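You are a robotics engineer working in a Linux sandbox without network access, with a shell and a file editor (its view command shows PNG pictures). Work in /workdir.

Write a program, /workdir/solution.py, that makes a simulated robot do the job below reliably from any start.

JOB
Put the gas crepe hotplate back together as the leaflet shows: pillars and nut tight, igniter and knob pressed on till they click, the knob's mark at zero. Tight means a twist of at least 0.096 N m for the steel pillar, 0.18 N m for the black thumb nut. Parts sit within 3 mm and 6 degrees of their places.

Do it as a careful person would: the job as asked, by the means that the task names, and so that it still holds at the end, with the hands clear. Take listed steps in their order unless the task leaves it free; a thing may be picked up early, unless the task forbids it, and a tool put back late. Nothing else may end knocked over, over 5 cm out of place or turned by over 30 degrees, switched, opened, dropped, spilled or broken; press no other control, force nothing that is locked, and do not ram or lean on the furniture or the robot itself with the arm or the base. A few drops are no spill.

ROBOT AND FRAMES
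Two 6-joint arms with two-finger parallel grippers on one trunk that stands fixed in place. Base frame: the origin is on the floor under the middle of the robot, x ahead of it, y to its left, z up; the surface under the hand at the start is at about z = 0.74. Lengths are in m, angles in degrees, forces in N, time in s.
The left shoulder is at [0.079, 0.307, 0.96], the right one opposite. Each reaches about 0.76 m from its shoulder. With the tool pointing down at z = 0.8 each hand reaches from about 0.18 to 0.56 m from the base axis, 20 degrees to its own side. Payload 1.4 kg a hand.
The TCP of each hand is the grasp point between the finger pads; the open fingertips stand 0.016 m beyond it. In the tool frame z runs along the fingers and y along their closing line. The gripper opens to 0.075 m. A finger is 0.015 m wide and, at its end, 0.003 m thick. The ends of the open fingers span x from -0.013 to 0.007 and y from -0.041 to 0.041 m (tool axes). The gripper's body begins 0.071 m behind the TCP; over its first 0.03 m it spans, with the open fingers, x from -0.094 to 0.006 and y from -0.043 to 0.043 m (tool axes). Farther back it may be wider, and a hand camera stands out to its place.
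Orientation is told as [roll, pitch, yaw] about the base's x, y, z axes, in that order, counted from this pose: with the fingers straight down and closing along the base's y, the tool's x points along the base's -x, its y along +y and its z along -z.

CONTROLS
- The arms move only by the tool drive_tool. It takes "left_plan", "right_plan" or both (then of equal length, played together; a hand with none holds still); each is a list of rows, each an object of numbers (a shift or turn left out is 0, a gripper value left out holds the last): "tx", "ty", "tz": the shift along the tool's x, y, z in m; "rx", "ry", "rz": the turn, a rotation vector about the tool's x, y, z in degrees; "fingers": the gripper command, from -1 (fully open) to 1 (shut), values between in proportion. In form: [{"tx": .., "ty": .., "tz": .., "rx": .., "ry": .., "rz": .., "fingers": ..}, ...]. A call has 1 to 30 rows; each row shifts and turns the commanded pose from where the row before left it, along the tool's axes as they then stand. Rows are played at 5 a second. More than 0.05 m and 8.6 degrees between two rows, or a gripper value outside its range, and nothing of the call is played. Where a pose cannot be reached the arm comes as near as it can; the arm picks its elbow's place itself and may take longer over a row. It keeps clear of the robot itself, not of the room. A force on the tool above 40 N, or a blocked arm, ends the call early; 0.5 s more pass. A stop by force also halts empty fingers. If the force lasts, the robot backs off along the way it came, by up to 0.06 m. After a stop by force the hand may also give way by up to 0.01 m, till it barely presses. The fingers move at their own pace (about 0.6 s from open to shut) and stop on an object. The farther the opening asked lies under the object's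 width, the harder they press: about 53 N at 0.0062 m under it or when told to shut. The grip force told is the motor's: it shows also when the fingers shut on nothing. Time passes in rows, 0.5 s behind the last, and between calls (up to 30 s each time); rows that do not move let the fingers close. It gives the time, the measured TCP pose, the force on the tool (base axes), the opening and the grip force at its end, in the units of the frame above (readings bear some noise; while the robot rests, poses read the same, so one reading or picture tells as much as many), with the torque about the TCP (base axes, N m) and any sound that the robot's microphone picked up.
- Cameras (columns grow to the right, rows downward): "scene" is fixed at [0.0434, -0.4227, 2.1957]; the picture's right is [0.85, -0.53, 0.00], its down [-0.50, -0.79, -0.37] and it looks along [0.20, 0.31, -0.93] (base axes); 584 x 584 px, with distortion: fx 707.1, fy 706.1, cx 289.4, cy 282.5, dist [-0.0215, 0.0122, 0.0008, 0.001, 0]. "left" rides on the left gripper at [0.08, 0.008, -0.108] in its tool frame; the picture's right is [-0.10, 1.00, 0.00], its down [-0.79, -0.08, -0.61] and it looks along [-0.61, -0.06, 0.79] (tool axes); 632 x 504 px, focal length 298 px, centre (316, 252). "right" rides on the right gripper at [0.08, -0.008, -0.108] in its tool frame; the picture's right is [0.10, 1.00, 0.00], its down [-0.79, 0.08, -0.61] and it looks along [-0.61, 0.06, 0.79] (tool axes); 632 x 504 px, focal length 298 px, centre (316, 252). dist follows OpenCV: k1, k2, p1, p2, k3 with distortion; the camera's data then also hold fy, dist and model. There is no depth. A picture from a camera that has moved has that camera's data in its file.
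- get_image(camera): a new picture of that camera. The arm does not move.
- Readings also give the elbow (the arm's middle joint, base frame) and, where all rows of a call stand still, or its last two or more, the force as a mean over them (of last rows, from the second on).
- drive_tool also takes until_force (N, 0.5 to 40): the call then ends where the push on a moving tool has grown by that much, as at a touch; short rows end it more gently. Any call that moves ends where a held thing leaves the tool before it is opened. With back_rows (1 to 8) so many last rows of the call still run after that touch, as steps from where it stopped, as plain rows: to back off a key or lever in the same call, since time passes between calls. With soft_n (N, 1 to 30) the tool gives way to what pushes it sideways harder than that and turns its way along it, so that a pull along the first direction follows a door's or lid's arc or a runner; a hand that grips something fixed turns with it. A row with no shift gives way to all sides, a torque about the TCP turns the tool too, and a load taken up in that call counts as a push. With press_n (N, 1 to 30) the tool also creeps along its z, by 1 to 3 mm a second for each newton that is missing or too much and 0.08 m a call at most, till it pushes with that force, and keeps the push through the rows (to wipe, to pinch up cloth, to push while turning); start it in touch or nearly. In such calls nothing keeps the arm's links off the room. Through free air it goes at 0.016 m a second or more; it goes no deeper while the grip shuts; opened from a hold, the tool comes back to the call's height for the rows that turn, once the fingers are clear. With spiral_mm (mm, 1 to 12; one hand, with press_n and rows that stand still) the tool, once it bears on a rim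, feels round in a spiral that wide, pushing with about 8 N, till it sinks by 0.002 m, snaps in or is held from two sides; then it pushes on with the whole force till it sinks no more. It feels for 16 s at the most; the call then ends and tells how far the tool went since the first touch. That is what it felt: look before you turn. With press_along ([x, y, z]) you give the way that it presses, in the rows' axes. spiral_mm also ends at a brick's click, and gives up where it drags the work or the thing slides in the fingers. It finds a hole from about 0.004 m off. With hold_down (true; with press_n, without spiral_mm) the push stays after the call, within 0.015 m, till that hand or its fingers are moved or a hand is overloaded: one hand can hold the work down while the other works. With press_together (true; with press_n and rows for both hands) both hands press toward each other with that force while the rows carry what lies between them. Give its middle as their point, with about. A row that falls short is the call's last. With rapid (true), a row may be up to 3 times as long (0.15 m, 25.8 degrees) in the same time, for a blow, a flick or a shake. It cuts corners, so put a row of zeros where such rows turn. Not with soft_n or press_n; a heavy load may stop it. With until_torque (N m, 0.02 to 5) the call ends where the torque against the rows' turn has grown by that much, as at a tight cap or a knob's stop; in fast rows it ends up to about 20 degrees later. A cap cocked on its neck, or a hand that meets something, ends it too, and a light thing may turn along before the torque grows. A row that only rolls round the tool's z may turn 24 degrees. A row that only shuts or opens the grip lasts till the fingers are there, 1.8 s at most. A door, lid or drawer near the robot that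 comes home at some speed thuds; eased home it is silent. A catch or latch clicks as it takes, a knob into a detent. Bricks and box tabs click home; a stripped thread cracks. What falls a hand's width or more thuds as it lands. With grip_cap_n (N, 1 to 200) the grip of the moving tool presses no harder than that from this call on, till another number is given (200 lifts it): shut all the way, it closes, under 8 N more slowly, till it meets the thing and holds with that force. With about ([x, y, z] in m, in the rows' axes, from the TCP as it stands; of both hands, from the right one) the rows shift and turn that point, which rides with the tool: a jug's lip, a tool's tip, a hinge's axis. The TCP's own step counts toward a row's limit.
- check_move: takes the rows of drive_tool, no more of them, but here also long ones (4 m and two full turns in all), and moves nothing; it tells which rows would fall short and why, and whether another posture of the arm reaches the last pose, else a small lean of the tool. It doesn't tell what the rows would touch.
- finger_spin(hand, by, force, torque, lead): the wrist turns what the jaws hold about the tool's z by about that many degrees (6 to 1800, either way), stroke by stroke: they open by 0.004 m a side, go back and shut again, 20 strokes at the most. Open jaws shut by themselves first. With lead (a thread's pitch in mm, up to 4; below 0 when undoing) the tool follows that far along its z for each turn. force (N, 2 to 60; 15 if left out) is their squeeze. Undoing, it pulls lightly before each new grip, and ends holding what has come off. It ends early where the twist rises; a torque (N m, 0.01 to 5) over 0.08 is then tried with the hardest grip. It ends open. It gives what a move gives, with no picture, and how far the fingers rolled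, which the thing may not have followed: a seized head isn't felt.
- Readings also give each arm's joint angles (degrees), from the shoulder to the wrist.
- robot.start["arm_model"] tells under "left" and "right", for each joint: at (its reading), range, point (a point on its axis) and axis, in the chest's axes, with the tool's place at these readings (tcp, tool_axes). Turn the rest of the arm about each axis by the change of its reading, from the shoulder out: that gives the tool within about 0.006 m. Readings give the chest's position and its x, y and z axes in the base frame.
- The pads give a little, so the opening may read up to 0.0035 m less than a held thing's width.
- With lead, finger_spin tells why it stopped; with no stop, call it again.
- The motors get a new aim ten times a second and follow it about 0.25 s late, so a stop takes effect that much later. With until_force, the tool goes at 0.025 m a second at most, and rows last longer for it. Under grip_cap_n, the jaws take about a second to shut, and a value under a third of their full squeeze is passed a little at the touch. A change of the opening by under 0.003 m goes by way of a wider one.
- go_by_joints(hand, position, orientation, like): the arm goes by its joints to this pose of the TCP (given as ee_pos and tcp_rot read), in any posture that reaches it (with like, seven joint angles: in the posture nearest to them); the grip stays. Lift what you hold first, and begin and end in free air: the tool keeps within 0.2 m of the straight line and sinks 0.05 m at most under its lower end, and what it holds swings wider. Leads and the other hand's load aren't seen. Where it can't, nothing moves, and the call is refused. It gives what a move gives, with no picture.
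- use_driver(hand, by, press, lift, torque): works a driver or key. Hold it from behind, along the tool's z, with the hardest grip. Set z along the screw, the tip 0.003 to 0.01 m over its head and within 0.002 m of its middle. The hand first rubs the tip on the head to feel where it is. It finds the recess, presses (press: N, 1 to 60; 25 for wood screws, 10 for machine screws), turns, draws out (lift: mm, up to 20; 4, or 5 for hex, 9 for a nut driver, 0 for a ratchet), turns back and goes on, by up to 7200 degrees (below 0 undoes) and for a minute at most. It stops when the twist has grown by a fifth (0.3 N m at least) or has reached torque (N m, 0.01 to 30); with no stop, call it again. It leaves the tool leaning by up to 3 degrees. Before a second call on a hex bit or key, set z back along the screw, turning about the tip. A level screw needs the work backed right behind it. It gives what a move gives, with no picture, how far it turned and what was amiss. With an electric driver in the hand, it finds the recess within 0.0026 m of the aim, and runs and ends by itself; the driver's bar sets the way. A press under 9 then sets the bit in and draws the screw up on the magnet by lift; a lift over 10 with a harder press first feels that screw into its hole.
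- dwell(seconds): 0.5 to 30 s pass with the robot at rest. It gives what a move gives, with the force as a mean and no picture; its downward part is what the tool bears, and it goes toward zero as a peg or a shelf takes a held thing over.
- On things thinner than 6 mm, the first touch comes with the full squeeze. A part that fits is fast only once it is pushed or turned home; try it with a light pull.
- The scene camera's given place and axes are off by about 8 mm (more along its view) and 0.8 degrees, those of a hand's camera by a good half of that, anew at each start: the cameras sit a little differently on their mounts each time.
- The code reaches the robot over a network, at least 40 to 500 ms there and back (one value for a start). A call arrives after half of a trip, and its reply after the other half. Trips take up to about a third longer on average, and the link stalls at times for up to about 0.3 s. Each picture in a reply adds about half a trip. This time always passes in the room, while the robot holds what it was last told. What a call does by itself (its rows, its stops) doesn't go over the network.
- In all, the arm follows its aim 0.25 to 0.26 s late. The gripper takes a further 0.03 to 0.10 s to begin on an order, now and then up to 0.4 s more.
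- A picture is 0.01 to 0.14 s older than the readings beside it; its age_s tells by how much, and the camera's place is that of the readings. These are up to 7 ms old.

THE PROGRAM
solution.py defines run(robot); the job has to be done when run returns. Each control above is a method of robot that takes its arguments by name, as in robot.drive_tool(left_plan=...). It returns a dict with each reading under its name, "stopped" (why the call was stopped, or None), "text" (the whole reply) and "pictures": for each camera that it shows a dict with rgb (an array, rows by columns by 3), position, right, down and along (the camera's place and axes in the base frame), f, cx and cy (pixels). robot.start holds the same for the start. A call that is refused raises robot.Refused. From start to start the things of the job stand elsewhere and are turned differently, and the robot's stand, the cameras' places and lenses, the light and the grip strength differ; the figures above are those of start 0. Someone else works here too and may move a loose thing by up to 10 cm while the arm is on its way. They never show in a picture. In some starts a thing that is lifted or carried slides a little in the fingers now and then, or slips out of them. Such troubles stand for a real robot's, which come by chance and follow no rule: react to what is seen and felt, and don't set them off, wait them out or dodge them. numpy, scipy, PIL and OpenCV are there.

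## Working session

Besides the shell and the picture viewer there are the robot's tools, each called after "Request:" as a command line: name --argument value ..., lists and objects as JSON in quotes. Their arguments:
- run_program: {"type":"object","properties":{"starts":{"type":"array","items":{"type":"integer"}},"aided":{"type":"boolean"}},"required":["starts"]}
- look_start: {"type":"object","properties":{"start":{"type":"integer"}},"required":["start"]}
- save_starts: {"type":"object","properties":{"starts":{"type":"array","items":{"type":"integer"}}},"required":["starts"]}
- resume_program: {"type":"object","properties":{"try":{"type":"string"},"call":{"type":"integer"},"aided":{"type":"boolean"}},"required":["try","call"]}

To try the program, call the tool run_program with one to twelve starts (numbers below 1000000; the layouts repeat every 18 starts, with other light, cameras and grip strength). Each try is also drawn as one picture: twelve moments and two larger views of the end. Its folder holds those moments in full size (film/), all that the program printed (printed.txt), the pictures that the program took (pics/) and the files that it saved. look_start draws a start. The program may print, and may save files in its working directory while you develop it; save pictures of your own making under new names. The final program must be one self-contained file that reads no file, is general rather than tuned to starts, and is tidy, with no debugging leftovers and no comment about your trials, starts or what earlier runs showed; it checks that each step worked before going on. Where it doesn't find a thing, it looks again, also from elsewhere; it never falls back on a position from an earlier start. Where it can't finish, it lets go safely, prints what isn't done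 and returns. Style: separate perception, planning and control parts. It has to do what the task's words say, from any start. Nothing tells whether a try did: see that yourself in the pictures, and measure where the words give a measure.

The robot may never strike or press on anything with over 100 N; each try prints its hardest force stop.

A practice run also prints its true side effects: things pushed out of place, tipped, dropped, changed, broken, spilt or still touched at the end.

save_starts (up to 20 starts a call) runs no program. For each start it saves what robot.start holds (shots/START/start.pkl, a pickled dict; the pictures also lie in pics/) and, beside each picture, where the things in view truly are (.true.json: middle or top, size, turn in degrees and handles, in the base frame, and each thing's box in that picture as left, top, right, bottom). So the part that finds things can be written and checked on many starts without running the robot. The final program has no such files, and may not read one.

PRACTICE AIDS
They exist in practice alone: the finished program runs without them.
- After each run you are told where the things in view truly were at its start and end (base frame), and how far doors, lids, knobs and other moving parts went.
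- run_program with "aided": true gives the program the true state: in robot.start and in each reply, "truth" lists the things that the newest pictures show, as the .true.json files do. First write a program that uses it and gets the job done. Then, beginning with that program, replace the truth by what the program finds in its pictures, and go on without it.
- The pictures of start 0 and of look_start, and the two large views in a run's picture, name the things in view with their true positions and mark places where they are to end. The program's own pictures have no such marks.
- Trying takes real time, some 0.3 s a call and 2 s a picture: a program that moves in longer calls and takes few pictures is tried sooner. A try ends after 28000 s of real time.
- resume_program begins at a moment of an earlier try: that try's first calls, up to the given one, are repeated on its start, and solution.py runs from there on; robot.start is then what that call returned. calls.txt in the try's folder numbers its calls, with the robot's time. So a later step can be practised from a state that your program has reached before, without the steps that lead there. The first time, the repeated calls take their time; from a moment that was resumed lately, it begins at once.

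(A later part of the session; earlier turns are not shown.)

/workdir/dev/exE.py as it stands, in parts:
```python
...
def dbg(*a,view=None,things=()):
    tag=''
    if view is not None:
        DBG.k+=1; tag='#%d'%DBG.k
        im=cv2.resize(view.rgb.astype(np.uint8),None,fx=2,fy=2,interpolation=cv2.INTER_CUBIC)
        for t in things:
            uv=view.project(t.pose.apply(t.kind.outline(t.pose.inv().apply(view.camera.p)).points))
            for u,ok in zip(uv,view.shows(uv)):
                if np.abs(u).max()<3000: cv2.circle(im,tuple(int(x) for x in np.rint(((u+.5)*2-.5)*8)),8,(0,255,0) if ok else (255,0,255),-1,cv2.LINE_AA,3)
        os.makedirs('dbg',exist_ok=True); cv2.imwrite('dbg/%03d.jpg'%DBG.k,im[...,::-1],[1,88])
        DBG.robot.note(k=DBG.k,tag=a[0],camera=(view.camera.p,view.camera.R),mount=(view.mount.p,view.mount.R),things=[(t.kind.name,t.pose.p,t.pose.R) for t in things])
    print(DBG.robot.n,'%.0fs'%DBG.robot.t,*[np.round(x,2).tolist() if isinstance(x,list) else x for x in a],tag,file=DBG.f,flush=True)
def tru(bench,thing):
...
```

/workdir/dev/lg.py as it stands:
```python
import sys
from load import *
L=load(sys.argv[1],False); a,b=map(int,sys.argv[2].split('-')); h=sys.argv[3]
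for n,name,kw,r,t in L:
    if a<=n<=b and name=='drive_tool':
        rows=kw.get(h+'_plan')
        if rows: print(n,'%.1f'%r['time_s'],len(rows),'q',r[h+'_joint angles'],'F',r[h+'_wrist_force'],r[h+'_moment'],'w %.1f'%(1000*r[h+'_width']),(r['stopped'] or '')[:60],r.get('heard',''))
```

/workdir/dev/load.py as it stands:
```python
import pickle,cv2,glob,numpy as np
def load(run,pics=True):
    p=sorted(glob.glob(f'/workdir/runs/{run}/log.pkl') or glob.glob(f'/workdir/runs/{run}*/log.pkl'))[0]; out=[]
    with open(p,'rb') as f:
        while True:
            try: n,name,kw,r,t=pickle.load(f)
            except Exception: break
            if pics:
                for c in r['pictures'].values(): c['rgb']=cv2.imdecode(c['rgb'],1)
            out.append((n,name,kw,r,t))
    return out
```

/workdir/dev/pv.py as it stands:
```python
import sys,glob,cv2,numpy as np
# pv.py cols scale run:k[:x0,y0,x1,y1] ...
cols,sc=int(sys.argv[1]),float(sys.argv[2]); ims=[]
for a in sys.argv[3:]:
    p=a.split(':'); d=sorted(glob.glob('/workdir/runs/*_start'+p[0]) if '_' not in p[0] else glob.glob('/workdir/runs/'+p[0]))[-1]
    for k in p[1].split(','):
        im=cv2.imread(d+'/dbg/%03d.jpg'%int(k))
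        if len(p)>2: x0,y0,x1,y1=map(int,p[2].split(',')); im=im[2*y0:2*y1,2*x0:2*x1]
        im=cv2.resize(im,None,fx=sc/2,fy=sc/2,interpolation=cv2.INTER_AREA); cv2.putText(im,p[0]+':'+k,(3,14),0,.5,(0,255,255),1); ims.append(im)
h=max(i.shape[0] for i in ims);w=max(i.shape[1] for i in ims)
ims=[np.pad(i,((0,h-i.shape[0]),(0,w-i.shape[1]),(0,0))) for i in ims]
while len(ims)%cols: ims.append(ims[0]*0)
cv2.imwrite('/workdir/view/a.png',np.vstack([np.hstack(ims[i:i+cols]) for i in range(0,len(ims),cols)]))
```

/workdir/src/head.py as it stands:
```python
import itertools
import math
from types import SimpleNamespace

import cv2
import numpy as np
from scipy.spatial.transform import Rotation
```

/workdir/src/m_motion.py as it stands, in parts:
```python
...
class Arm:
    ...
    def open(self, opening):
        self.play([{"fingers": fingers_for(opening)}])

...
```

```bash
cd /workdir; sed -i 's/np.round(x,2).tolist() if isinstance(x,list) else x/np.round(np.array(x,float),2).tolist() if isinstance(x,list) else x/' dev/exE.py dev/common.py; awk '$1>=214 && $1<=300' runs/019_start113/trace.txt | cut -c1-170; echo ...;  awk '$1>=440 && $1<=608' runs/019_start113/trace.txt | cut -c1-170 | awk 'NR<14||NR%4==0'; cd dev; python3 lg.py 019_start113 246-262 left | cut -c1-170
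```

```text
214 712s check True 0.71/67 [ 0.  -0.2  1.3 -0.2  0.1 -0. ] tru [ 0.9 -0.4  1.3] T0 Y80 z40 #12
214 712s == steel pillar left True  cost 0.0 lean 0/0 [160.1 551.2 741.3]  
216 719s watch 0.76/69 [-1.1  0.5  0.1 -0.   0.1 -0. ] tru [1.4 1.4 0.1] T0 Y150 z0 #13
218 724s watch 0.77/67 [ 0.7 -0.3 -0.1 -0.1 -0.1  0.1] tru [ 2.1  1.1 -0. ] T0 Y150 z0 #14
219 730s down [-0.8  0.1 -0.1 -0.  -0.1 -0. ] 
220 732s grip 17.2 34.1 
221 732s in hand 0.58|0.74/36 [-0.6 -0.1 -0.  -0.4 -0.9  0. ]  #15
222 736s lifted [-1.5 -2.7 -2.3 -0.5  0.2  0. ] [-0.5, 0.4, -2.7] 
225 747s in hand 0.60|0.64/36 [ 0.1  0.1 -0.   0.1 -0.1 -0. ]  #16
225 747s sight True drift [ 0.7  1.1 -0.2 -0.1  0.1  0. ] part [-0.6  2.5 32.4  0.2  0.  -0.1] tru [-2.5  0.1  3.4] T1 Y149 z69 
228 756s in hand 0.77|0.77/36 [-0.  0.  0. -0.  0. -0.]  #17
228 756s sight True drift [ 0.   0.8 -0.3  0.   0.1  0. ] part [-2.6  0.6 15.5  0.1  0.3  0.3] tru [-3.3  0.3  3.5] T2 Y149 z52 
231 767s over [ 0.3 -0.5 14.8 -0.2 -0.1 -0. ] 
232 770s lower 4.8 [ 0.5 -1.  14.1 -0.4 -0.2 -0. ]  
233 774s dab [-0.7  0.9] [-1.   1.8 14.1 -0.4  0.1 -0.1]  
234 778s dab [0.  0.2] [ 0.5  1.5 14.6 -0.2 -0.3  0.2]  
235 781s dab [-1.  -0.7] [-1.9  0.7  7.8 -0.2  0.1  0.2]  
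236 784s lower -2.2 [-1.7  1.   5.6 -0.4  0.3  0.1]  
237 786s lower -4.5 [-1.1  0.6  5.5 -0.6 -0.1 -0. ]  
240 794s strokes left 422.5 222.5 0.0 
242 799s sight True [ 0.5  0.8 -0.6  0.2 -0.1  0. ] 
244 804s sight True [ 0.9  1.8 -0.8  0.2 -0.1  0.2] 
245 809s down [ 0.6  0.3 -0.7 -0.1 -0.   0.1] 
249 818s test 0 42 0.03 idle 0.01 [-0.5 -0.3 -0.5  0.1  0.3  0.3] 17.3   z43 
254 839s test 200 42 0.02 idle 0.01 [-0.9 -1.2 -1.6  0.1  0.3  0.1] 17.2   z42 
259 860s test 400 42 0.02 idle 0.01 [-0.9 -0.8 -1.6  0.   0.2  0.2] 17.2   z42 
264 879s test 600 42 -0.04 idle 0.01 [-0.6 -0.  -1.6 -0.3 -0.   0.3] 17.1   z41 
269 902s test 800 42 0.00 idle 0.01 [-0.9 -0.3 -0.6  0.  -0.   0.2] 16.7   z41 
274 921s test 1000 42 0.01 idle 0.01 [-1.5 -1.1 -1.1 -0.1  0.  -0. ] 17.0   z40 
275 926s turn stop stopped in row 10 (left hand): the torque grew by the amount asked; the commanded pose is  
279 936s test 1081 42 0.16 idle 0.01 [-1.3 -1.  -2.8 -0.3 -0.1  1.7] 16.7   z40 
283 944s test 1096 42 0.05 idle 0.01 [-1.1 -0.7 -3.2 -0.2 -0.1  1.1] 17.1   z40 
284 946s turn stop stopped in row 2 (left hand): the torque grew by the amount asked; the commanded pose is n 
288 954s test 1111 42 0.08 idle 0.01 [-0.4  0.2 -2.  -0.1  0.2  1. ] 17.1   z40 
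292 962s test 1126 48 0.05 idle 0.01 [-0.   0.5 -2.6  0.3  0.2  1.1] 16.8   z40 
293 964s turn stop stopped in row 2 (left hand): the torque grew by the amount asked; the commanded pose is n 
297 972s test 1141 48 0.07 idle 0.01 [ 0.4  1.6 -2.5  0.4  0.   1.1] 16.9   z40 
298 974s turn stop stopped in row 2 (left hand): the torque grew by the amount asked; the commanded pose is n 
...
441 1264s test 1644 198 0.05 idle 0.01 [ 0.2  1.2 -3.1 -0.  -0.1  1.3] 16.8   z40 
442 1266s turn stop stopped in row 2 (left hand): the torque grew by the amount asked; the commanded pose is n 
446 1274s test 1659 198 0.05 idle 0.01 [-0.6  0.1 -1.9 -0.2 -0.1  1.3] 17.0   z40 
447 1276s turn stop stopped in row 2 (left hand): the torque grew by the amount asked; the commanded pose is n 
451 1284s test 1674 198 0.07 idle 0.01 [ 0.5  1.3 -1.7 -0.1 -0.   1.4] 16.7   z40 
452 1286s turn stop stopped in row 2 (left hand): the torque grew by the amount asked; the commanded pose is n 
456 1294s test 1689 198 0.14 idle 0.01 [ 0.4  1.2 -2.1  0.3  0.2  1.5] 16.8   z40 
458 1298s !! a steel pillar does not get tight 
461 1305s strokes left 422.5 222.5 0.0 
463 1309s sight True [ 0.8  1.2 -0.4  0.1 -0.1  0.1] 
465 1314s sight True [ 0.8  0.9 -0.7  0.1 -0.1  0.2] 
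466 1319s down [-0.3 -0.7  1.3  0.2 -0.1  0.1] 
470 1328s test 1704 42 0.06 idle 0.01 [ 1.   0.5 -2.2  0.1 -0.1  0.5] 16.8   z40 
476 1340s turn stop stopped in row 2 (left hand): the torque grew by the amount asked; the commanded pose is n 
489 1366s test 1763 48 0.06 idle 0.01 [ 0.2  0.7 -2.3  0.  -0.2  1.5] 17.1   z40 
499 1386s test 1793 48 0.05 idle 0.01 [ 0.8  0.9 -2.6 -0.2 -0.1  1.5] 16.9   z40 
512 1412s test 1837 60 0.07 idle 0.01 [ 0.7  0.9 -2.7  0.2 -0.2  1.3] 16.8   z40 
525 1438s test 1881 72 0.10 idle 0.01 [ 0.4  1.1 -2.4  0.2 -0.2  1.5] 16.6   z40 
541 1471s test 1941 96 0.05 idle 0.01 [-0.   0.6 -2.8  0.4  0.1  1.4] 16.9   z40 
554 1497s test 1985 108 0.09 idle 0.01 [ 0.6  0.5 -2.   0.2  0.1  1.3] 16.9   z40 
570 1529s test 2044 126 0.11 idle 0.01 [-0.1 -0.1 -3.8  0.3  0.1  1.4] 16.6   z40 
583 1555s turn stop stopped in row 2 (left hand): the torque grew by the amount asked; the commanded pose is n 
596 1581s test 2133 150 0.10 idle 0.01 [ 0.2  0.7 -2.8 -0.1  0.1  1.1] 16.6   z40 
608 1604s == white igniter left True  cost 1.1 lean 10/10 [185.7 337.4 741.3]  
246 811.8 5 q [35.7, 31.6, 0.0, 95.9, 50.8, 91.5, 77.9] F [-1.6, 1.6, 0.0] [-0.02, -0.02, 0.02] w 30.5  
247 813.8 3 q [35.8, 30.1, 0.0, 99.1, 49.9, 91.5, 92.2] F [-1.9, 2.1, -1.0] [-0.08, -0.01, -0.03] w 30.5  
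248 815.8 1 q [35.7, 30.0, 0.0, 99.1, 49.7, 91.4, 92.2] F [1.1, -0.1, 0.3] [-0.06, -0.1, -0.01] w 17.3  
249 818.2 5 q [35.7, 31.9, 0.0, 96.1, 50.7, 91.4, 78.0] F [-1.2, 1.4, -0.3] [0.05, 0.03, 0.05] w 17.3  
250 825.4 25 q [48.1, 30.8, 0.0, 97.8, 50.1, 91.8, -94.9] F [1.8, -3.0, 1.6] [-0.02, -0.05, 0.04] w 17.2  
251 827.2 1 q [48.1, 30.8, 0.0, 97.8, 50.1, 91.7, -95.1] F [0.4, -0.3, 0.0] [0.05, -0.05, 0.0] w 30.2  
252 834.2 28 q [35.9, 30.4, 0.0, 98.9, 49.9, 91.4, 92.3] F [-0.7, 0.9, 1.7] [0.05, 0.04, -0.05] w 30.2  
253 836.2 1 q [36.0, 30.2, 0.0, 99.2, 49.4, 91.4, 92.3] F [3.4, -2.0, 1.4] [0.06, 0.14, -0.11] w 17.2  
254 838.6 5 q [35.8, 32.1, 0.0, 96.2, 50.6, 91.4, 78.0] F [-0.2, 0.0, -0.2] [0.01, -0.03, 0.03] w 17.2  
255 846.5 25 q [47.9, 30.7, 0.0, 98.2, 49.6, 91.8, -95.1] F [1.1, 0.9, -1.0] [-0.06, -0.03, 0.03] w 16.9  
256 848.4 1 q [48.0, 30.6, 0.0, 98.2, 49.6, 91.8, -95.0] F [1.3, -0.2, -0.2] [0.01, -0.04, 0.01] w 30.0  
257 855.4 28 q [35.7, 30.2, 0.0, 99.1, 49.9, 91.4, 92.4] F [-3.8, 2.6, -0.5] [0.05, -0.12, -0.05] w 30.0  
258 857.4 1 q [35.9, 30.2, 0.0, 99.1, 49.5, 91.5, 92.4] F [0.3, -0.6, -0.1] [-0.05, -0.05, 0.03] w 17.2  
259 859.8 5 q [35.8, 32.0, 0.0, 96.3, 50.4, 91.4, 78.0] F [-2.6, 1.2, 0.3] [0.01, -0.12, 0.04] w 17.2  
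260 866.2 25 q [47.9, 30.5, 0.0, 98.3, 49.4, 91.8, -95.0] F [4.0, -2.0, 0.0] [0.02, 0.1, 0.04] w 17.2  
261 868.0 1 q [47.9, 30.5, 0.0, 98.3, 49.6, 91.5, -95.2] F [-2.1, 2.6, -0.5] [0.0, -0.06, 0.02] w 29.8  
262 875.1 28 q [35.9, 30.1, 0.0, 99.1, 50.0, 91.6, 92.1] F [4.6, -3.5, -0.5] [-0.07, 0.02, -0.05] w 29.8  
```

```bash
cd /workdir/dev; python3 lg.py 019_start113 273-297 left | cut -c1-150; for s in 113 114 121; do echo $s; grep -E " (test|turn stop|strokes) " ../runs/019_start$s/trace.txt | awk '$1<274 || $1>608 || '$s'!=113' | sed -E 's/turn stop stopped in row ([0-9]+).*/STOP \1/; s/idle //; s/^[0-9]+ [0-9]+s //; s/\[.* ([^ ]+) ?\]/lag \1/' | awk '{printf "%s | ", $0} /strokes/{print ""}' | sed 's/test //g; s/  */ /g'; done | cut -c1-900
```

```text
273 918.9 1 q [35.7, 29.9, 0.0, 99.5, 49.1, 91.4, 92.5] F [0.3, -0.9, 1.0] [0.0, -0.04, 0.02] w 17.0  
274 921.3 5 q [35.9, 31.7, 0.0, 96.6, 50.1, 91.4, 77.9] F [0.7, -0.1, 0.0] [0.06, 0.01, 0.02] w 17.0  
275 925.5 25 q [39.6, 38.9, 0.0, 84.7, 55.2, 91.6, 17.6] F [0.9, -0.8, 0.6] [-0.18, 0.0, -0.09] w 16.9 stopped in row 10 (left hand): the torque grew 
276 927.3 1 q [39.7, 38.9, 0.0, 84.7, 55.3, 91.6, 17.9] F [1.2, -0.4, 0.5] [-0.01, -0.01, -0.01] w 30.2  
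277 931.1 12 q [35.8, 30.2, 0.0, 99.5, 49.5, 91.2, 92.9] F [0.6, -0.4, 0.4] [0.03, -0.01, -0.04] w 30.2  
278 933.1 1 q [35.8, 30.1, 0.0, 99.7, 48.9, 91.2, 92.9] F [0.0, -1.1, -0.8] [-0.02, -0.16, 0.02] w 17.3  
279 935.5 5 q [35.8, 31.4, 0.0, 97.6, 49.3, 91.3, 79.5] F [-1.8, 0.8, -0.4] [0.04, 0.01, 0.18] w 16.7  
280 937.2 1 q [35.7, 31.5, 0.0, 97.1, 49.8, 91.3, 78.5] F [-2.4, 0.3, -0.3] [-0.02, -0.03, 0.06] w 29.8  
281 939.2 3 q [35.9, 30.1, 0.0, 99.8, 49.2, 91.4, 92.8] F [3.2, -1.3, 1.9] [-0.03, 0.11, -0.06] w 29.8  
282 941.3 1 q [35.7, 29.8, 0.0, 100.2, 48.3, 91.3, 92.9] F [2.7, -1.0, 0.9] [-0.04, -0.01, 0.0] w 17.2  
283 943.6 5 q [35.7, 31.6, 0.0, 97.3, 49.5, 91.4, 79.0] F [-1.6, 0.6, -0.2] [0.06, 0.09, 0.07] w 17.1  
284 945.5 25 q [35.7, 32.2, 0.0, 96.3, 49.7, 91.5, 75.1] F [2.4, -1.8, 1.0] [-0.03, 0.01, -0.13] w 16.9 stopped in row 2 (left hand): the torque grew 
285 947.4 1 q [35.8, 32.3, 0.0, 96.2, 50.0, 91.5, 75.1] F [-3.4, 3.7, -0.4] [-0.09, -0.05, -0.04] w 29.8  
286 949.4 3 q [35.6, 30.4, 0.0, 99.0, 50.1, 91.1, 92.5] F [1.9, -1.3, -0.6] [0.06, 0.0, -0.05] w 29.8  
287 951.4 1 q [35.8, 30.3, 0.0, 99.2, 49.5, 91.3, 92.7] F [1.0, -1.1, 0.0] [-0.04, -0.03, -0.01] w 17.0  
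288 953.7 5 q [35.6, 31.9, 0.0, 96.7, 50.1, 91.2, 78.6] F [-1.1, 0.4, -0.5] [-0.01, 0.03, 0.1] w 17.1  
289 955.6 1 q [35.6, 32.0, 0.0, 96.1, 50.6, 91.2, 78.1] F [-1.4, 0.1, -0.3] [-0.02, -0.03, 0.01] w 30.2  
290 957.5 3 q [35.8, 30.5, 0.0, 98.9, 50.0, 91.3, 92.4] F [2.2, -0.9, -0.3] [-0.02, 0.06, -0.06] w 30.2  
291 959.5 1 q [35.5, 30.5, 0.0, 98.9, 49.7, 91.2, 92.7] F [2.0, -2.1, 0.8] [-0.12, -0.31, 0.05] w 17.3  
292 961.9 5 q [35.6, 32.1, 0.0, 96.3, 50.5, 91.6, 78.8] F [-1.2, 0.8, -0.8] [-0.03, -0.01, 0.07] w 16.8  
293 963.6 25 q [35.7, 32.6, 0.0, 95.4, 50.8, 91.7, 75.3] F [-0.7, 2.1, 0.5] [-0.06, -0.09, -0.04] w 16.8 stopped in row 2 (left hand): the torque grew
294 965.5 1 q [35.7, 32.7, 0.0, 95.4, 51.0, 91.7, 75.2] F [-0.8, 0.5, 0.0] [0.0, -0.03, 0.01] w 29.9  
295 967.5 3 q [35.7, 30.0, 0.0, 99.6, 49.6, 91.5, 92.6] F [4.7, -2.8, -0.9] [0.09, 0.04, -0.04] w 29.9  
296 969.5 1 q [35.6, 30.0, 0.0, 99.7, 49.1, 91.6, 92.6] F [-1.0, 0.5, 0.7] [-0.11, -0.09, -0.01] w 17.2  
297 971.9 5 q [35.5, 31.9, 0.0, 96.7, 50.2, 91.7, 78.7] F [-1.8, 0.8, -0.2] [-0.06, -0.04, 0.09] w 16.9  
113
strokes left 442.5 242.5 0.0 | 
0 42 0.07 -0.03 lag 0.6 17.1 z43 | 200 42 0.01 -0.03 lag 0.2 16.7 z42 | 400 42 0.03 -0.03 lag 0.3 17.4 z42 | 600 42 0.06 -0.03 lag 0.1 17.3 z41 | 800 42 -0.00 -0.03 lag 0.2 17.1 z41 | 1000 42 0.08 -0.03 lag 0.1 17.1 z40 | 1015 42 0.05 -0.03 lag 0.3 16.7 z40 | STOP 8 | 1081 42 0.18 -0.03 lag 1.8 17.0 z40 | 1096 42 0.20 -0.03 lag 1.6 16.9 z40 | strokes left 450.0 250.0 0.0 | 
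0 42 -0.01 0.01 lag 0.8 17.1 z43 | 200 42 0.07 0.01 lag 0.3 17.1 z42 | 400 42 0.01 0.01 lag 0.6 16.9 z42 | 600 42 0.02 0.01 lag 0.4 17.3 z41 | 800 42 0.05 0.01 lag 0.4 17.0 z41 | 1000 42 -0.00 0.01 lag 0.8 17.1 z40 | STOP 9 | 1074 42 0.15 0.01 lag 1.6 16.8 z40 | 1089 42 0.17 0.01 lag 1.7 17.1 z40 | strokes left 422.5 222.5 0.0 | 
0 42 0.03 0.01 lag 0.3 17.3 z43 | 200 42 0.02 0.01 lag 0.1 17.2 z42 | 400 42 0.02 0.01 lag 0.2 17.2 z42 | 600 42 -0.04 0.01 lag 0.3 17.1 z41 | 800 42 0.00 0.01 lag 0.2 16.7 z41 | strokes left 437.5 237.5 0.0 | 
0 42 0.00 0.03 lag 0.7 26.2 z88 | 200 42 0.00 0.03 lag 0.4 26.9 z87 | 400 42 0.01 0.03 lag 0.4 26.1 z87 | 600 42 -0.01 0.03 lag 0.4 27.0 z86 | 800 42 -0.01 0.03 lag 0.6 26.0 z86 | 1000 42 -0.00 0.03 lag 0.6 27.1 z85 | 1200 42 -0.04 0.03 lag 0.8 26.2 z85 | 1400 42 0.01 0.03 lag 0.3 27.3 z84 | 1600 42 0.00 0.03 lag 0.3 25.9 z83 | 1800 42 0.04 0.03 lag 0.9 27.0 z83 | 2000 42 0.02 0.03 lag 0.6 26.0 z82 | STOP 25 | 2193 42 0.02 0.03 lag 1.1 25.8 z82 | STOP 3 | 2215 42 0.21 0.03 lag 2.8 27.0 z82 | 2230 48 0.36 0.03 lag 3.8 25.7 z82 | 2244 48 0.34 0.03 lag 3.3 25.9 z82 | 114
strokes left 452.5 252.5 9.999999999999975 | 
0 42 0.05 -0.01 lag 0.5 17.0 z43 | 200 42 0.01 -0.01 lag 0.2 17.4 z42 | 400 42 0.05 -0.01 lag -0.1 17.0 z42 | 600 42 0.05 -0.01 lag 0.3 17.0 z41 | 800 42 0.03 -0.01 lag 0.1 17.4 z41 | 1000 42 0.02 -0.01 lag -0. 17.1 z40 | STOP 9 | 1074 42 0.20 -0.01 lag 1.6 17.3 z40 | 1089 42 0.22 -0.01 lag 1.8 17.2 z40 | strokes left 460.0 260.0 0.0 | 
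0 42 0.04 0.01 lag 0.6 16.9 z43 | 200 42 0.03 0.01 lag 0.7 17.1 z42 | 400 42 0.04 0.01 lag 0.7 17.3 z42 | 600 42 0.03 0.01 lag 0.4 16.9 z41 | 800 42 -0.02 0.01 lag 0.3 17.0 z41 | 1000 42 -0.02 0.01 lag 0.3 16.9 z40 | STOP 10 | 1074 42 0.14 0.01 lag 1.4 16.7 z40 | 1089 42 0.15 0.01 lag 1.2 16.8 z40 | strokes left 437.5 237.5 0.0 | 
0 42 0.02 0.02 lag 0.7 16.6 z43 | 200 42 0.03 0.02 lag 0.3 17.1 z42 | 400 42 -0.00 0.02 lag 0. 16.9 z42 | 600 42 -0.00 0.02 lag 0.3 16.9 z41 | 800 42 -0.02 0.02 lag 0.3 17.0 z41 | 1000 42 0.05 0.02 lag 0.1 16.8 z40 | STOP 10 | 1081 42 0.18 0.02 lag 1.7 16.9 z40 | 1096 42 0.18 0.02 lag 1.8 16.8 z40 | strokes left 450.0 250.0 0.0 | 
0 42 0.08 -0.01 lag 0.6 26.1 z88 | 200 42 -0.03 -0.01 lag 0.5 27.3 z87 | 400 42 0.00 -0.01 lag 0.7 25.9 z87 | 600 42 0.02 -0.01 lag 0.6 26.6 z86 | 800 42 0.00 -0.01 lag 0.5 26.2 z86 | 1000 42 0.02 -0.01 lag 0.8 26.9 z85 | 1200 42 -0.00 -0.01 lag 0.3 26.2 z85 | 1400 42 0.05 -0.01 lag 0.4 27.0 z84 | 1600 42 0.02 -0.01 lag 0.4 26.1 z83 | 1800 42 0.05 -0.01 lag 0.4 26.8 z83 | 2000 42 0.05 -0.01 lag 0.5 26.1 z82 | STOP 25 | 2193 42 0.24 -0.01 lag 2.5 26.8 z82 | 2207 42 0.35 -0.01 lag 3.4 26.2 z82 | 121
strokes right 425.0 330.0 44.0 | 
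strokes right 475.0 310.0 19.999999999999993 | 
0 42 0.12 0.06 lag 0.3 16.8 z43 | 15 42 -0.00 0.06 lag -0.2 17.0 z43 | STOP 20 | 172 42 0.06 0.06 lag 1.1 17.2 z43 | 338 42 0.03 0.06 lag 0.9 17.2 z42 | 502 42 0.06 0.06 lag 0.8 17.0 z42 | 668 42 0.01 0.06 lag 0.9 17.2 z41 | 832 42 0.06 0.06 lag 0.8 17.1 z41 | 998 42 0.10 0.06 lag 0.9 17.2 z40 | 1012 42 0.02 0.06 lag 1.1 17.4 z40 | STOP 11 | 1102 42 0.10 0.06 lag 1.1 17.2 z40 | 1118 48 0.11 0.06 lag 1.1 17.2 z40 | 1132 54 0.24 0.06 lag 1.6 17.1 z40 | 1148 54 0.21 0.06 lag 1.4 17.4 z40 | strokes right 477.5 277.5 0.0 | 
0 42 0.00 0.01 lag 0.4 17.0 z43 | 200 42 -0.03 0.01 lag 0.5 17.1 z42 | 400 42 0.01 0.01 lag 0.2 16.8 z42 | 600 42 -0.00 0.01 lag 0.4 16.6 z41 | 800 42 -0.04 0.01 lag 0.5 17.0 z41 | 1000 42 0.01 0.01 lag 0.4 17.3 z40 | STOP 9 | 1074 42 0.12 0.01 lag 1.8 17.3 z40 | 1089 48 0.27 0.01 lag 2.6 17.2 z40 | 1104 48 0.24 0.01 lag 2.6 17.2 z40 | strokes right 455.0 310.0 19.999999999999993 | 
```

```bash
cd /workdir; awk '$1>=494 && $1<=537' runs/019_start114/trace.txt | cut -c1-170; awk '$1>=828 && $1<=898' runs/019_start113/trace.txt | cut -c1-170
```

```text
494 1642s check True 0.64/40 [-0.1 -0.3 -0.4  0.   0.   0. ] tru [ 0.4 -0.  -0.4] T0 Y47 z82 #51
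494 1642s == brass flame cap left True  cost 3.2 lean 44/44 [636.6  22.6 739.9]  
496 1651s watch 0.61/52 [ 1.9  1.4  0.1 -0.  -0.  -0. ] tru [ 0.6  0.4 -0. ] T0 Y-88 z0 #52
498 1656s watch 0.59/54 [ 0.3 -0.3  0.1 -0.   0.  -0. ] tru [0.9 0.1 0.1] T0 Y-88 z0 #53
501 1668s down [ 0.4  0.1  0.7  0.1 -0.  -0. ] 
502 1670s grip 25.4 15.8 
503 1670s in hand 0.47|0.48/33 [ 0.1 -0.3 -0.  -0.2 -0.3  0. ]  #54
504 1674s lifted [-3.   1.8 -8.8  0.5  0.8  0. ] [4.7, -2.2, -2.2] 
507 1684s in hand 0.54|0.60/34 [ 0.1 -0.2  0.1  0.  -0.5  0. ]  #55
507 1684s sight True drift [ 0.1  0.3 -0.1 -0.   0.1 -0. ] part [-0.   0.4 34.1 -0.3 -0.  -0.1] tru [ 1.1 -1.5  0.5] T1 Y178 z108 
507 1684s burner 0.33/214 [-0.2 -0.3  0.1  0.  -0.   0.2] #56
510 1693s in hand 0.53|0.57/33 [ 0.1 -0.   0.   0.1 -0.5  0. ]  #57
510 1693s sight True drift [ 0.1 -0.3 -0.3  0.   0.1 -0. ] part [-0.5 -1.1 14.9  0.2  0.1  0.1] tru [ 1.8 -1.3  0.3] T1 Y179 z89 
510 1693s burner 0.30/179 [ 0.  -0.3  0.1 -0.  -0.1  0.5] #58
512 1702s over [-0.3  0.1 13.2 -0.1  0.1  0. ] 
513 1705s lower 3.2 [ 0.1 -1.8  5.1 -0.4 -0.2 -0.2]  
514 1707s lower -6.8 [ 1.1 -2.   0.8 -0.6 -0.6  0.1]  
515 1709s lower -7.0 [ 1.1 -2.1  0.6 -0.6 -0.1  0.1]  
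519 1716s check True 0.73/52 [ 0.5 -0.1  1.3  0.1 -0.   0. ] tru [ 0.1 -1.1  0.7] T0 Y179 z76 #59
519 1716s == brass flame cap left True  cost 0.1 lean 0/0 [216.2 133.2 739.9]  
521 1723s watch 0.80/54 [ 1.2 -1.1  0.   0.  -0.  -0. ] tru [ 0.5  1.5 -0.1] T0 Y1 z0 #60
524 1728s watch 0.80/54 [ 0.   0.1 -0.  -0.  -0.   0. ] tru [ 0.6  1.6 -0.1] T0 Y1 z0 #61
527 1734s down [-1.8 -0.  66.6 -0.5  0.1  0.2] 
528 1738s grip 0.0 28.4 
528 1738s !! a brass flame cap is not where it was 
537 1759s search brass flame cap 0.13 [216.5 133.4 739.9] 0.0 0.7367681477885977 tru [-0.4  2.8 -0.1] T0 Y1 z0 
537 1759s == brass flame cap left True  cost 0.1 lean 0/0 [216.5 133.4 739.9]  
828 2307s check True 0.63/40 [ 0.  -0.3 -0.8 -0.  -0.   0. ] tru [ 0.5 -0.7 -0.8] T0 Y-4 z82 #50
828 2307s == brass flame cap left True  cost 0.0 lean 0/0 [312.2 -54.9 741.3]  
830 2316s watch 0.83/54 [-0.6 -1.   0.1 -0.   0.  -0. ] tru [-0.1 -1.3 -0. ] T0 Y-103 z0 #51
832 2320s watch 0.80/54 [ 0.1  0.   0.1  0.   0.  -0. ] tru [-0.  -1.2  0.1] T0 Y-103 z0 #52
834 2330s down [-0.7  0.3 -2.   0.1  0.2  0.1] 
835 2333s grip 24.8 17.4 
836 2333s in hand 0.69|0.69/27 [-0.7  0.1  0.1 -0.  -0.1  0. ]  #53
837 2336s lifted [-2.9  1.7 -5.   0.4  0.3 -0.2] [-2.1, 4.3, -1.6] 
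839 2343s in hand 0.82|0.81/28 [-0.2 -0.1  0.1  0.  -0.6  0. ]  #54
839 2343s sight True drift [ 0.4  1.2 -0.2  0.1 -0.1 -0. ] part [-0.5  2.4 34.7  0.3 -0.8 -0.1] tru [ 0.6 -0.7  0.1] T0 Y-105 z109 
839 2343s burner 0.21/181 [-0.1  0.2 -0.   0.1  0.1  0.1] #55
842 2352s in hand 0.83|0.86/28 [-0.2 -0.   0.1  0.  -0.8  0. ]  #56
842 2352s sight True drift [ 0.3  0.8 -0.2  0.1 -0.  -0. ] part [ 0.2 -1.2 15.8 -0.2 -0.5 -0.1] tru [ 0.4 -2.2  0.2] T1 Y-105 z90 
842 2352s burner 0.20/172 [ 0.2  0.8  0.1  0.  -0.  -0.1] #57
845 2363s over [-0.8  0.2 13.1  0.2  0.   0.2] 
846 2366s lower 3.1 [ 0.  -0.3  6.5 -0.1  0.  -0.1]  
847 2369s lower -6.9 [-0.  -0.8  0.6 -0.  -0.3 -0.1]  
848 2371s lower -7.0 [ 0.3 -1.   0.7 -0.  -0.3 -0.2]  
852 2378s check True 0.79/54 [ 0.7 -0.3  0.7  0.  -0.1  0. ] tru [ 0.9 -1.2  0.1] T0 Y-105 z76 #58
852 2378s == brass flame cap right True  cost 1.5 lean 30/30 [581.5 -30.5 741.3]  
855 2392s watch 0.72/54 [ 2.8  0.3  0.   0.  -0.   0. ] tru [ 2.8 -1.6 -0.1] T0 Y171 z0 #59
857 2397s watch 0.69/54 [-0.2  0.5  0.   0.  -0.  -0. ] tru [ 2.5 -1.1 -0.1] T0 Y171 z0 #60
858 2403s down [-0.5 -0.6  0.  -0.2  0.2 -0.3] 
859 2406s grip 24.9 17.0 
860 2406s in hand 0.47|0.45/34 [ 1.3  0.7  0.1  0.3 -0.  -0. ]  #61
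861 2410s lifted [ -4.   -1.8 -10.5  -0.4   0.7   0. ] [-8.7, -4.6, -1.4] 
863 2415s in hand 0.48|0.80/31 [-1.7 -0.5  2.2 -2.9 -5.1 -1. ] SLID #62
863 2415s sight True drift [-0.9  0.1 -0.4  0.   0.   0. ] part [-4.  -1.8 34.  -2.1 -5.2 -0.9] tru [ 1.2 -0.5 -0.6] T0 Y180 z110 
863 2415s burner 0.29/169 [ 0.9  0.5 -0.  -0.3  0.  -0.2] #63
865 2421s in hand 0.80|0.80/31 [-0.  -0.1  0.   0.1 -0.   0. ]  #64
865 2421s sight True drift [-0.9 -0.5 -0.5  0.  -0.   0. ] part [ 1.1 -0.4 15.  -0.3 -0.1  0. ] tru [1.  0.7 0.4] T5 Y-180 z88 
865 2421s burner 0.27/166 [ 0.7  0.6  0.  -0.2 -0.3 -0.3] #65
868 2433s over [-0.4 -0.8 11.4 -0.1  0.3  0.1] 
869 2436s lower 1.4 [ 0.5  1.1  0.9  0.3 -0.1 -0. ]  
870 2438s lower -7.0 [ 0.7  1.3 -0.3  0.2 -0.3 -0.1]  
874 2446s check True 0.84/54 [ 0.3  1.1  2.1  0.1 -0.1  0. ] tru [ 0.2 -0.9  1.5] T0 Y179 z76 #66
874 2446s == brass flame cap left True  cost 0.0 lean 0/0 [225.5 -72.7 741.3]  
878 2464s watch 0.78/54 [ 0.7  0.2  0.1  0.  -0.  -0. ] tru [0.5 0.2 0. ] T0 Y90 z0 #67
881 2469s watch 0.78/54 [-0.1 -0.3  0.1 -0.   0.  -0. ] tru [ 0.4 -0.1  0.1] T0 Y90 z0 #68
884 2475s down [ 0.4 -1.5 55.4 -0.2 -0.1 -0.2] 
885 2479s grip 0.0 14.9 
885 2479s !! a brass flame cap is not where it was 
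895 2508s search brass flame cap 0.13 [ 176.6 -139.7  741.3] 0.0 0.6466864493461943 tru [-1.   0.9 -0.1] T0 Y95 z0 
895 2508s == brass flame cap left True  cost 0.1 lean 0/0 [168.5 286.7 741.3]  
898 2517s watch 0.19/54 [ 2.5 -0.5  0.  -0.   0.  -0. ] tru [ 2.4  1.9 -0.1] T0 Y87 z0 #69
898 2517s !! a brass flame cap is not where it was 
```

```bash
cd /workdir/dev; python3 - <<'EOF'
from load import *
import pickle
L=load('019_start114',False)
for n,name,kw,r,t in L:
    if n in (525,) and name!='note': print(n,r['text'][:900]); print([k for k in r if k not in('text','truth')])
L=load('019_start121',False)
for n,name,kw,r,t in L:
    if n in (184,) and name!='note': print(n,r['stopped'])
d=pickle.load(open('/workdir/runs/019_start113/found.pkl','rb'))
print([(t[1][:2].round(3).tolist(),round(t[3],2)) for t in d[2] if 'cap' in t[0]])
L=load('019_start113',False)
S={tuple(np.round(t['centre'][:2],2)) for l in L[:80] for t in l[3].get('truth',[]) if 'cap' in t['name']}; print([(float(a),float(b)) for a,b in S])
EOF
python3 lg.py 019_start114 524-527 left | cut -c1-150; awk '$1>=176 && $1<=193' ../runs/019_start121/trace.txt | cut -c1-150;  python3 lg.py 019_start121 176-190 right | cut -c1-170
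```

```text
525 time_s: 1731.0
left_ee_pos: [0.2217, 0.1271, 0.83]
left_tcp_rot: [0.6, 0.6, -153.8]
left_wrist_force: [-0.2, 0.4, 1.0]
left_moment: [-0.01, 0.07, 0.02]
left_width: 0.0374
left_gripper_force: 0.1
left_joint angles: [57.9, 1.1, 0.0, 140.3, 37.9, 90.5, -95.9]
left_elbow: [0.0729, 0.282, 1.224]
left hand out of reach, approached as far as the arm can: row 1 (row 1: the arm would meet the robot's body; short by 0.025 m and 0.0 degrees)
right_ee_pos: [0.2473, -0.4546, 0.9794]
right_tcp_rot: [0.4, -1.0, -40.3]
right_wrist_force: [0.6, 0.5, -0.2]
right_moment: [-0.02, 0.0, 0.02]
right_width: 0.0386
right_gripper_force: 0.0
right_joint angles: [-39.9, 2.3, 0.0, 102.2, 74.5, 89.6, 0.4]
right_elbow: [0.0834, -0.3186, 1.2212]
left joints allow a turn about the tool's z of: [20.0, 0.0]
chest position: [0.0001, -0.0, 0.9599]
chest axes: [[1.0, 0.0, 0.0], [0.0, 1.0, 0.0], [0.0, 0.0, 1.0]]
['stopped', 'time_s', 'left_ee_pos', 'left_tcp_rot', 'left_wrist_force', 'left_moment', 'left_width', 'left_gripper_force', 'left_joint angles', 'left_elbow', 'left hand out of reach, approached as far as the arm can', 'right_ee_pos', 'right_tcp_rot', 'right_wrist_force', 'right_moment', 'right_width', 'right_gripper_force', 'right_joint angles', 'right_elbow', "left joints allow a turn about the tool's z of", 'chest position', 'chest axes', 'pictures']
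184 stopped in row 1 (right hand): the force on the tool passed its limit at 40 N (the readings are from after the stop); the commanded pose is now the measured one
[([0.225, -0.073], 0.66), ([0.582, -0.03], 0.56), ([0.312, -0.055], 0.54), ([0.623, -0.285], 0.5), ([0.169, 0.287], 0.42), ([0.183, -0.247], 0.38)]
[(0.19, -0.24), (0.17, 0.29), (0.59, -0.03), (0.63, -0.28), (0.32, -0.05), (0.23, -0.07)]
525 1731.0 14 q [57.9, 1.1, 0.0, 140.3, 37.9, 90.5, -95.9] F [-0.2, 0.4, 1.0] [-0.01, 0.07, 0.02] w 37.4  
526 1732.7 11 q [57.9, 1.1, 0.0, 140.3, 37.9, 90.5, -95.9] F [0.7, 0.2, 0.6] [-0.01, 0.05, -0.01] w 37.4  
527 1734.3 10 q [57.9, 1.3, 0.0, 140.3, 37.9, 90.5, -95.9] F [0.0, -0.1, 1.8] [0.02, 0.03, -0.01] w 37.4  
176 541s over [-0.1  0.7 15.   0.  -0.1  0. ] 
177 544s lower 5.0 [ 0.7 -0.4  7.8  0.  -0.  -0.2]  
178 547s lower -4.5 [ 1.6  0.5  2.7  0.1 -0.4 -0.2]  
181 554s strokes right 425.0 330.0 44.0 
183 559s sight False [0. 0. 0. 0. 0. 0.] 
183 559s watch 0.16/71 [ 0.3 -0.4 -0.   0.   0.   0. ] tru [ 0.8 -1.3 -1.8] T0 Y-163 z43 #6
183 559s !! a steel pillar is not where it was 
184 563s !! the right arm stopped: stopped in row 1 (right hand): the force on the tool passed its limit at 40 N (the readings are from after the stop
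187 569s !! the right arm stopped: stopped in row 5 (right hand): the force on the tool passed its limit at 40 N (the readings are from after the stop
190 574s !! the right arm stopped: stopped in row 6 (right hand): the force on the tool passed its limit at 40 N (the readings are from after the stop
190 574s !! GIVE UP 
193 580s !! recover Setback('the right arm stopped: stopped in row 6 (right hand): the force on the tool passed its limit at 40 N (the readings are fr
193 580s == steel pillar left True  cost 0.3 lean 10/10 [351.6 243.6 754.8]  
176 541.3 10 q [18.8, 47.3, 0.0, 78.1, 3.2, 84.3, -1.4] F [-0.5, 0.2, -1.1] [-0.01, 0.04, 0.01] w 17.1  
177 544.1 7 q [18.7, 48.0, 0.0, 78.4, 2.1, 84.3, -1.3] F [-0.8, 0.1, -1.1] [-0.03, 0.02, -0.02] w 17.1  
178 546.7 6 q [18.8, 48.6, 0.0, 79.0, 0.7, 84.4, -1.2] F [-0.2, 0.6, 0.7] [-0.09, 0.2, 0.04] w 17.1  
179 548.5 2 q [18.7, 48.5, 0.0, 79.0, 0.6, 84.4, -1.2] F [0.3, -0.4, -1.1] [-0.08, 0.12, -0.01] w 17.1  
180 550.2 1 q [18.7, 48.5, 0.0, 78.9, 0.5, 84.4, -1.2] F [-1.0, 0.8, -1.0] [-0.03, 0.07, 0.01] w 30.2  
181 553.8 11 q [18.8, 44.1, 0.0, 73.9, 8.5, 84.4, -1.2] F [1.5, 0.2, -0.4] [-0.01, -0.03, 0.02] w 30.2  
182 559.0 15 q [12.1, 66.2, 0.0, 26.6, 51.1, 52.4, -42.6] F [-7.1, -1.5, -1.6] [0.03, -0.06, -0.03] w 30.2  
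184 562.8 1 q [12.2, 67.3, 0.0, 31.3, 51.6, 52.4, -42.6] F [-1.9, 0.4, -2.1] [-0.03, 0.01, -0.01] w 30.2 stopped in row 1 (right hand): the force on the tool passed  
185 564.5 1 q [12.2, 69.1, 0.0, 28.8, 53.3, 52.4, -42.6] F [10.9, 1.2, 0.2] [0.0, 0.1, -0.01] w 30.2  
186 566.3 1 q [12.2, 67.8, 0.0, 29.4, 52.8, 52.4, -42.6] F [-0.3, -0.1, -0.3] [0.04, -0.01, 0.0] w 40.0  
187 568.6 11 q [12.2, 66.5, 0.0, 29.4, 56.4, 52.4, -42.4] F [-0.5, 0.6, 0.8] [-0.05, -0.02, -0.04] w 40.0 stopped in row 5 (right hand): the force on the tool passed  
188 570.1 1 q [12.3, 68.0, 0.0, 29.6, 57.4, 52.4, -42.5] F [6.0, 0.9, -0.7] [-0.05, 0.13, 0.02] w 40.0  
189 571.7 1 q [12.3, 68.0, 0.0, 29.6, 57.4, 52.4, -42.5] F [5.2, 0.6, -0.7] [-0.01, 0.11, 0.0] w 40.0  
190 574.0 11 q [12.0, 68.5, 0.0, 29.0, 64.8, 51.8, -42.7] F [-4.5, -0.2, -2.1] [-0.02, 0.03, -0.03] w 40.0 stopped in row 6 (right hand): the force on the tool passed  
```

```bash
cd /workdir/dev; python3 - <<'EOF'
from load import *
L=load('019_start121',False)
for n,name,kw,r,t in L:
    if n in (182,184,185,187,474,496,497,498) and name=='drive_tool':
        rows=kw['right_plan']; print(n,len(rows),[{k:round(v*(1000 if k[0]=='t' else 1),1) for k,v in x.items()}.values().__repr__()[12:-1] for x in rows[:6]]); print('   ',r['right_ee_pos'],r['right_tcp_rot'],r['right_joint angles'],r['right_wrist_force'],[ (k,str(v)[:200]) for k,v in r.items() if len(k)>22 and 'joints allow' not in k],(r['stopped'] or '')[:20])
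EOF
python3 lg.py 019_start121 470-476 right | cut -c1-120; python3 pv.py 2 0.8 113:69 121:6
```

```text
182 15 ['[-3.0, -2.7, 6.4, -4.7, 2.4, -5.8, 0.2]', '[-2.0, -3.1, 3.7, -4.9, 1.7, -5.5]', '[-0.8, -2.7, 1.3, -5.1, 0.9, -5.2]', '[0.3, -1.5, -1.0, -5.1, 0.1, -5.0]', '[1.0, 0.3, -2.8, -5.0, -0.7, -4.7]', '[1.3, 2.5, -4.3, -4.8, -1.5, -4.5]']
    [0.645, -0.0956, 0.915] [-3.2, -50.1, 68.9] [12.1, 66.2, 0.0, 26.6, 51.1, 52.4, -42.6] [-7.1, -1.5, -1.6] [] 
184 1 ['[-0.7, -0.1, -0.4, 0.1, -0.1, -0.1]']
    [0.6279, -0.0973, 0.8738] [4.5, -46.4, 63.2] [12.2, 67.3, 0.0, 31.3, 51.6, 52.4, -42.6] [-1.9, 0.4, -2.1] [('stopped in row 1 (right hand)', 'the force on the tool passed its limit at 40 N (the readings are from after the stop); the commanded pose is now the measured one')] stopped in row 1 (ri
185 1 ['[0.0, 0.0, 0.0, 0.0, 0.0, 0.0]']
    [0.6274, -0.0975, 0.8687] [5.5, -45.9, 62.5] [12.2, 69.1, 0.0, 28.8, 53.3, 52.4, -42.6] [10.9, 1.2, 0.2] [] 
187 11 ['[-7.1, 1.2, -6.1, 0.1, 0.3, 0.2]', '[-6.9, -2.8, -7.0, 0.1, -0.9, -0.8]', '[-1.6, 4.3, -2.1, -0.1, 0.9, 0.8]', '[-5.8, -1.4, -7.7, 0.1, -0.9, -0.8]', '[-1.1, 4.9, -2.6, -0.1, 0.9, 0.8]', '[-5.8, -1.4, -7.7, 0.1, -0.9, -0.8]']
    [0.6176, -0.0996, 0.8864] [6.9, -45.1, 61.4] [12.2, 66.5, 0.0, 29.4, 56.4, 52.4, -42.4] [-0.5, 0.6, 0.8] [('stopped in row 5 (right hand)', 'the force on the tool passed its limit at 40 N (the readings are from after the stop); the commanded pose is now the measured one')] stopped in row 5 (ri
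474 4 ['[1.4, -2.3, -1.1, 0.8, -0.4, -0.2]', '[-1.1, 1.9, 0.8, -0.6, 0.4, 0.2]', '[0.8, -1.4, -0.6, 0.5, -0.3, -0.1]', '[-0.3, 0.6, 0.3, -0.2, 0.1, 0.1]']
    [0.5904, -0.0621, 0.8643] [-14.6, -0.9, 129.5] [27.3, 66.9, 0.0, 29.1, 69.9, 86.1, -101.7] [7.4, 4.3, 0.0] [('stopped in row 3 (right hand)', 'the force on the tool passed its limit at 40 N (the readings are from after the stop); the commanded pose is now the measured one')] stopped in row 3 (ri
496 28 ['[0.3, 1.1, -8.8, -0.1, 0.4, 0.0]', '[0.0, 0.0, 0.0, 0.0, 0.0, 0.0]', '[-10.3, 16.7, -3.4, -0.2, 0.0, -7.7]', '[-12.1, 16.0, -3.4, -0.2, -0.0, -7.7]', '[-13.8, 15.1, -3.4, -0.2, -0.0, -7.7]', '[-15.5, 14.1, -3.4, -0.2, -0.0, -7.7]']
    [0.5889, -0.0613, 0.8441] [-13.1, -0.5, 130.1] [27.6, 68.6, 0.0, 30.0, 68.7, 86.7, -102.0] [2.3, 1.4, -0.5] [('stopped in row 25 (right hand)', 'the force on the tool passed its limit at 40 N (the readings are from after the stop); the commanded pose is now the measured one')] stopped in row 25 (r
497 30 ['[-0.7, -3.4, -23.9, -0.0, -0.0, 0.0]', '[0.0, 0.0, 0.0, 0.0, 0.0, 0.0]', '[25.8, 14.7, -2.7, -0.5, 0.6, 7.7]', '[26.3, 12.5, -2.6, -0.4, 0.6, 7.7]', '[26.6, 10.3, -2.6, -0.4, 0.6, 7.7]', '[26.8, 8.1, -2.6, -0.3, 0.6, 7.7]']
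    [0.587, -0.0622, 0.8405] [-12.4, -0.5, 130.2] [27.6, 68.7, 0.0, 30.5, 68.8, 86.8, -102.2] [7.7, 4.4, -1.4] [('right hand out of reach, approached as far as the arm can', "row 1 (row 1: the arm can't take that pose from this posture; short by 0.008 m and 0.0 degrees)"), ('stopped in row 2 (right hand)', 'the force on the tool passed its limit at 40 N (the readings are from after the stop); the commanded pose is now the measured one')] stopped in row 2 (ri
498 30 ['[-0.4, -3.4, -21.0, -0.0, -0.0, 0.0]', '[-2.1, 2.1, -22.1, -0.0, -0.0, 0.0]', '[0.0, 0.0, 0.0, 0.0, 0.0, 0.0]', '[25.5, 14.5, -2.4, -0.4, 0.5, 7.7]', '[26.0, 12.3, -2.4, -0.4, 0.5, 7.7]', '[26.3, 10.1, -2.4, -0.4, 0.5, 7.7]']
    [0.5921, -0.0678, 0.8582] [-13.9, -0.6, 128.5] [26.8, 67.8, 0.0, 28.7, 70.0, 86.6, -101.2] [-14.8, -7.5, -4.3] [('stopped in row 5 (right hand)', 'the force on the tool passed its limit at 40 N (the readings are from after the stop); the commanded pose is now the measured one')] stopped in row 5 (ri
470 1463.4 1 q [4.6, 48.1, 0.0, 86.6, 41.5, 86.6, 6.4] F [-5.7, 0.2, 2.2] [-0.01, -0.08, -0.04] w 23.5  
472 1467.0 4 q [4.6, 45.5, 0.0, 85.5, 45.7, 86.7, 6.4] F [3.6, 0.0, -1.4] [-0.03, -0.06, 0.03] w 23.5  
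473 1474.5 30 q [27.5, 66.7, 0.0, 28.1, 72.8, 86.4, -101.7] F [-13.0, -6.7, -8.2] [0.46, -0.88, -0.02] w 23.5  
474 1476.3 4 q [27.3, 66.9, 0.0, 29.1, 69.9, 86.1, -101.7] F [7.4, 4.3, 0.0] [0.01, -0.04, 0.0] w 23.5 stopped in row 3 
475 1484.0 30 q [-20.1, 56.7, 0.0, 61.4, 59.2, 88.2, -18.7] F [-3.1, 1.7, -0.5] [0.03, -0.01, 0.0] w 23.5  
476 1485.7 2 q [-20.2, 56.6, 0.0, 61.2, 59.2, 88.1, -18.7] F [0.2, 0.5, -0.6] [0.05, -0.04, 0.0] w 23.5  
```

View /workdir/view/a.png

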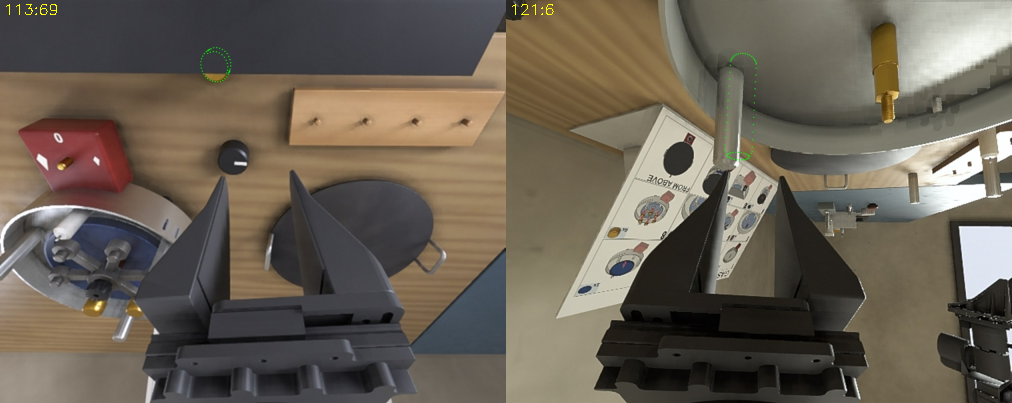

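```bash
cd /workdir; ls runs/019_start113/film | head -30; python3 - <<'EOF'
import cv2,glob,numpy as np
a=cv2.imread('start0/pics/000_scene.png'); f=sorted(glob.glob('runs/019_start113/film/*')); b=cv2.imread(f[-1]); c=cv2.imread(f[-2])
print(a.shape,b.shape,c.shape)
h=520
cv2.imwrite('view/a.png',np.hstack([cv2.resize(i,(int(i.shape[1]*h/i.shape[0]),h),interpolation=cv2.INTER_AREA) for i in (a,b)]))
EOF
cd dev; python3 lg.py 019_start113 895-898 left; sed -n '/^def arm_base/,/^def joint_margin/p' ../src/a_kin.py | head -60
```

```text
00_0s.png
01_48s.png
02_129s.png
03_341s.png
04_537s.png
05_847s.png
06_1166s.png
07_1436s.png
08_1769s.png
09_2415s.png
10_2974s.png
11_3513s.png
(584, 584, 3) (400, 640, 3) (400, 640, 3)
897 2517.3 16 q [-6.2, -12.0, 0.0, 136.6, 54.7, 92.1, -4.8] F [3.0, 2.0, 0.3] [0.02, 0.07, 0.04] w 38.1  
def arm_base(hand):
    return np.array([0.06, 0.3 * SIDE[hand], 0.96])


def nearest_hand(point):
    return "left" if point[1] > 0 else "right"


def forward(hand, q):
    """The tool's pose for six joint angles."""
    s = SIDE[hand]
    swivel = rot_z(-s * q[0])
    elbow = arm_base(hand) + swivel[:, 0] * 0.02 + swivel @ rot_y(q[1])[:, 2] * UPPER_ARM
    knuckle = elbow + swivel @ rot_y(q[1] + q[2] - 90) @ FOREARM
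    pitched = swivel @ rot_y(q[1] + q[2] + q[3] - 180)
    R = pitched @ rot_x(s * (q[4] - 90)) @ rot_z(s * q[5]) @ TOOL_DOWN
    return Pose(knuckle - pitched[:, 2] * WRIST_LINK + R @ WRIST_TO_TCP, R)


def inverse(hand, tool):
    """Joint angles (elbow up) for a tool pose; a pose too far off gives the stretched arm."""
    s = SIDE[hand]
    w = tool.p - tool.R @ WRIST_TO_TCP - arm_base(hand)
    swivel = heading(w)
    M = rot_z(-swivel) @ tool.R @ TOOL_DOWN
    pitch = math.degrees(math.atan2(M[0, 2], M[2, 2]))
    lean = -math.degrees(math.asin(float(np.clip(M[1, 2], -1, 1))))
    roll = math.degrees(math.atan2(M[1, 0], M[1, 1]))
    ahead = math.hypot(w[0], w[1]) - 0.02 + WRIST_LINK * math.sin(math.radians(pitch))
    above = w[2] + WRIST_LINK * math.cos(math.radians(pitch))
    c = (ahead ** 2 + above ** 2 - UPPER_ARM ** 2 - FOREARM_LENGTH ** 2) / (2 * UPPER_ARM * FOREARM_LENGTH)
    c = min(1.0, max(-1.0, c))
    bend = math.acos(c)
    q2 = math.degrees(math.atan2(ahead, above)
                      - math.atan2(FOREARM_LENGTH * math.sin(bend), UPPER_ARM + FOREARM_LENGTH * c))
    q3 = math.degrees(bend) + FOREARM_BEND
    return np.array([-s * swivel, q2, q3, pitch + 180 - q2 - q3, 90 + s * lean, s * roll])


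def joint_margin(q):
```

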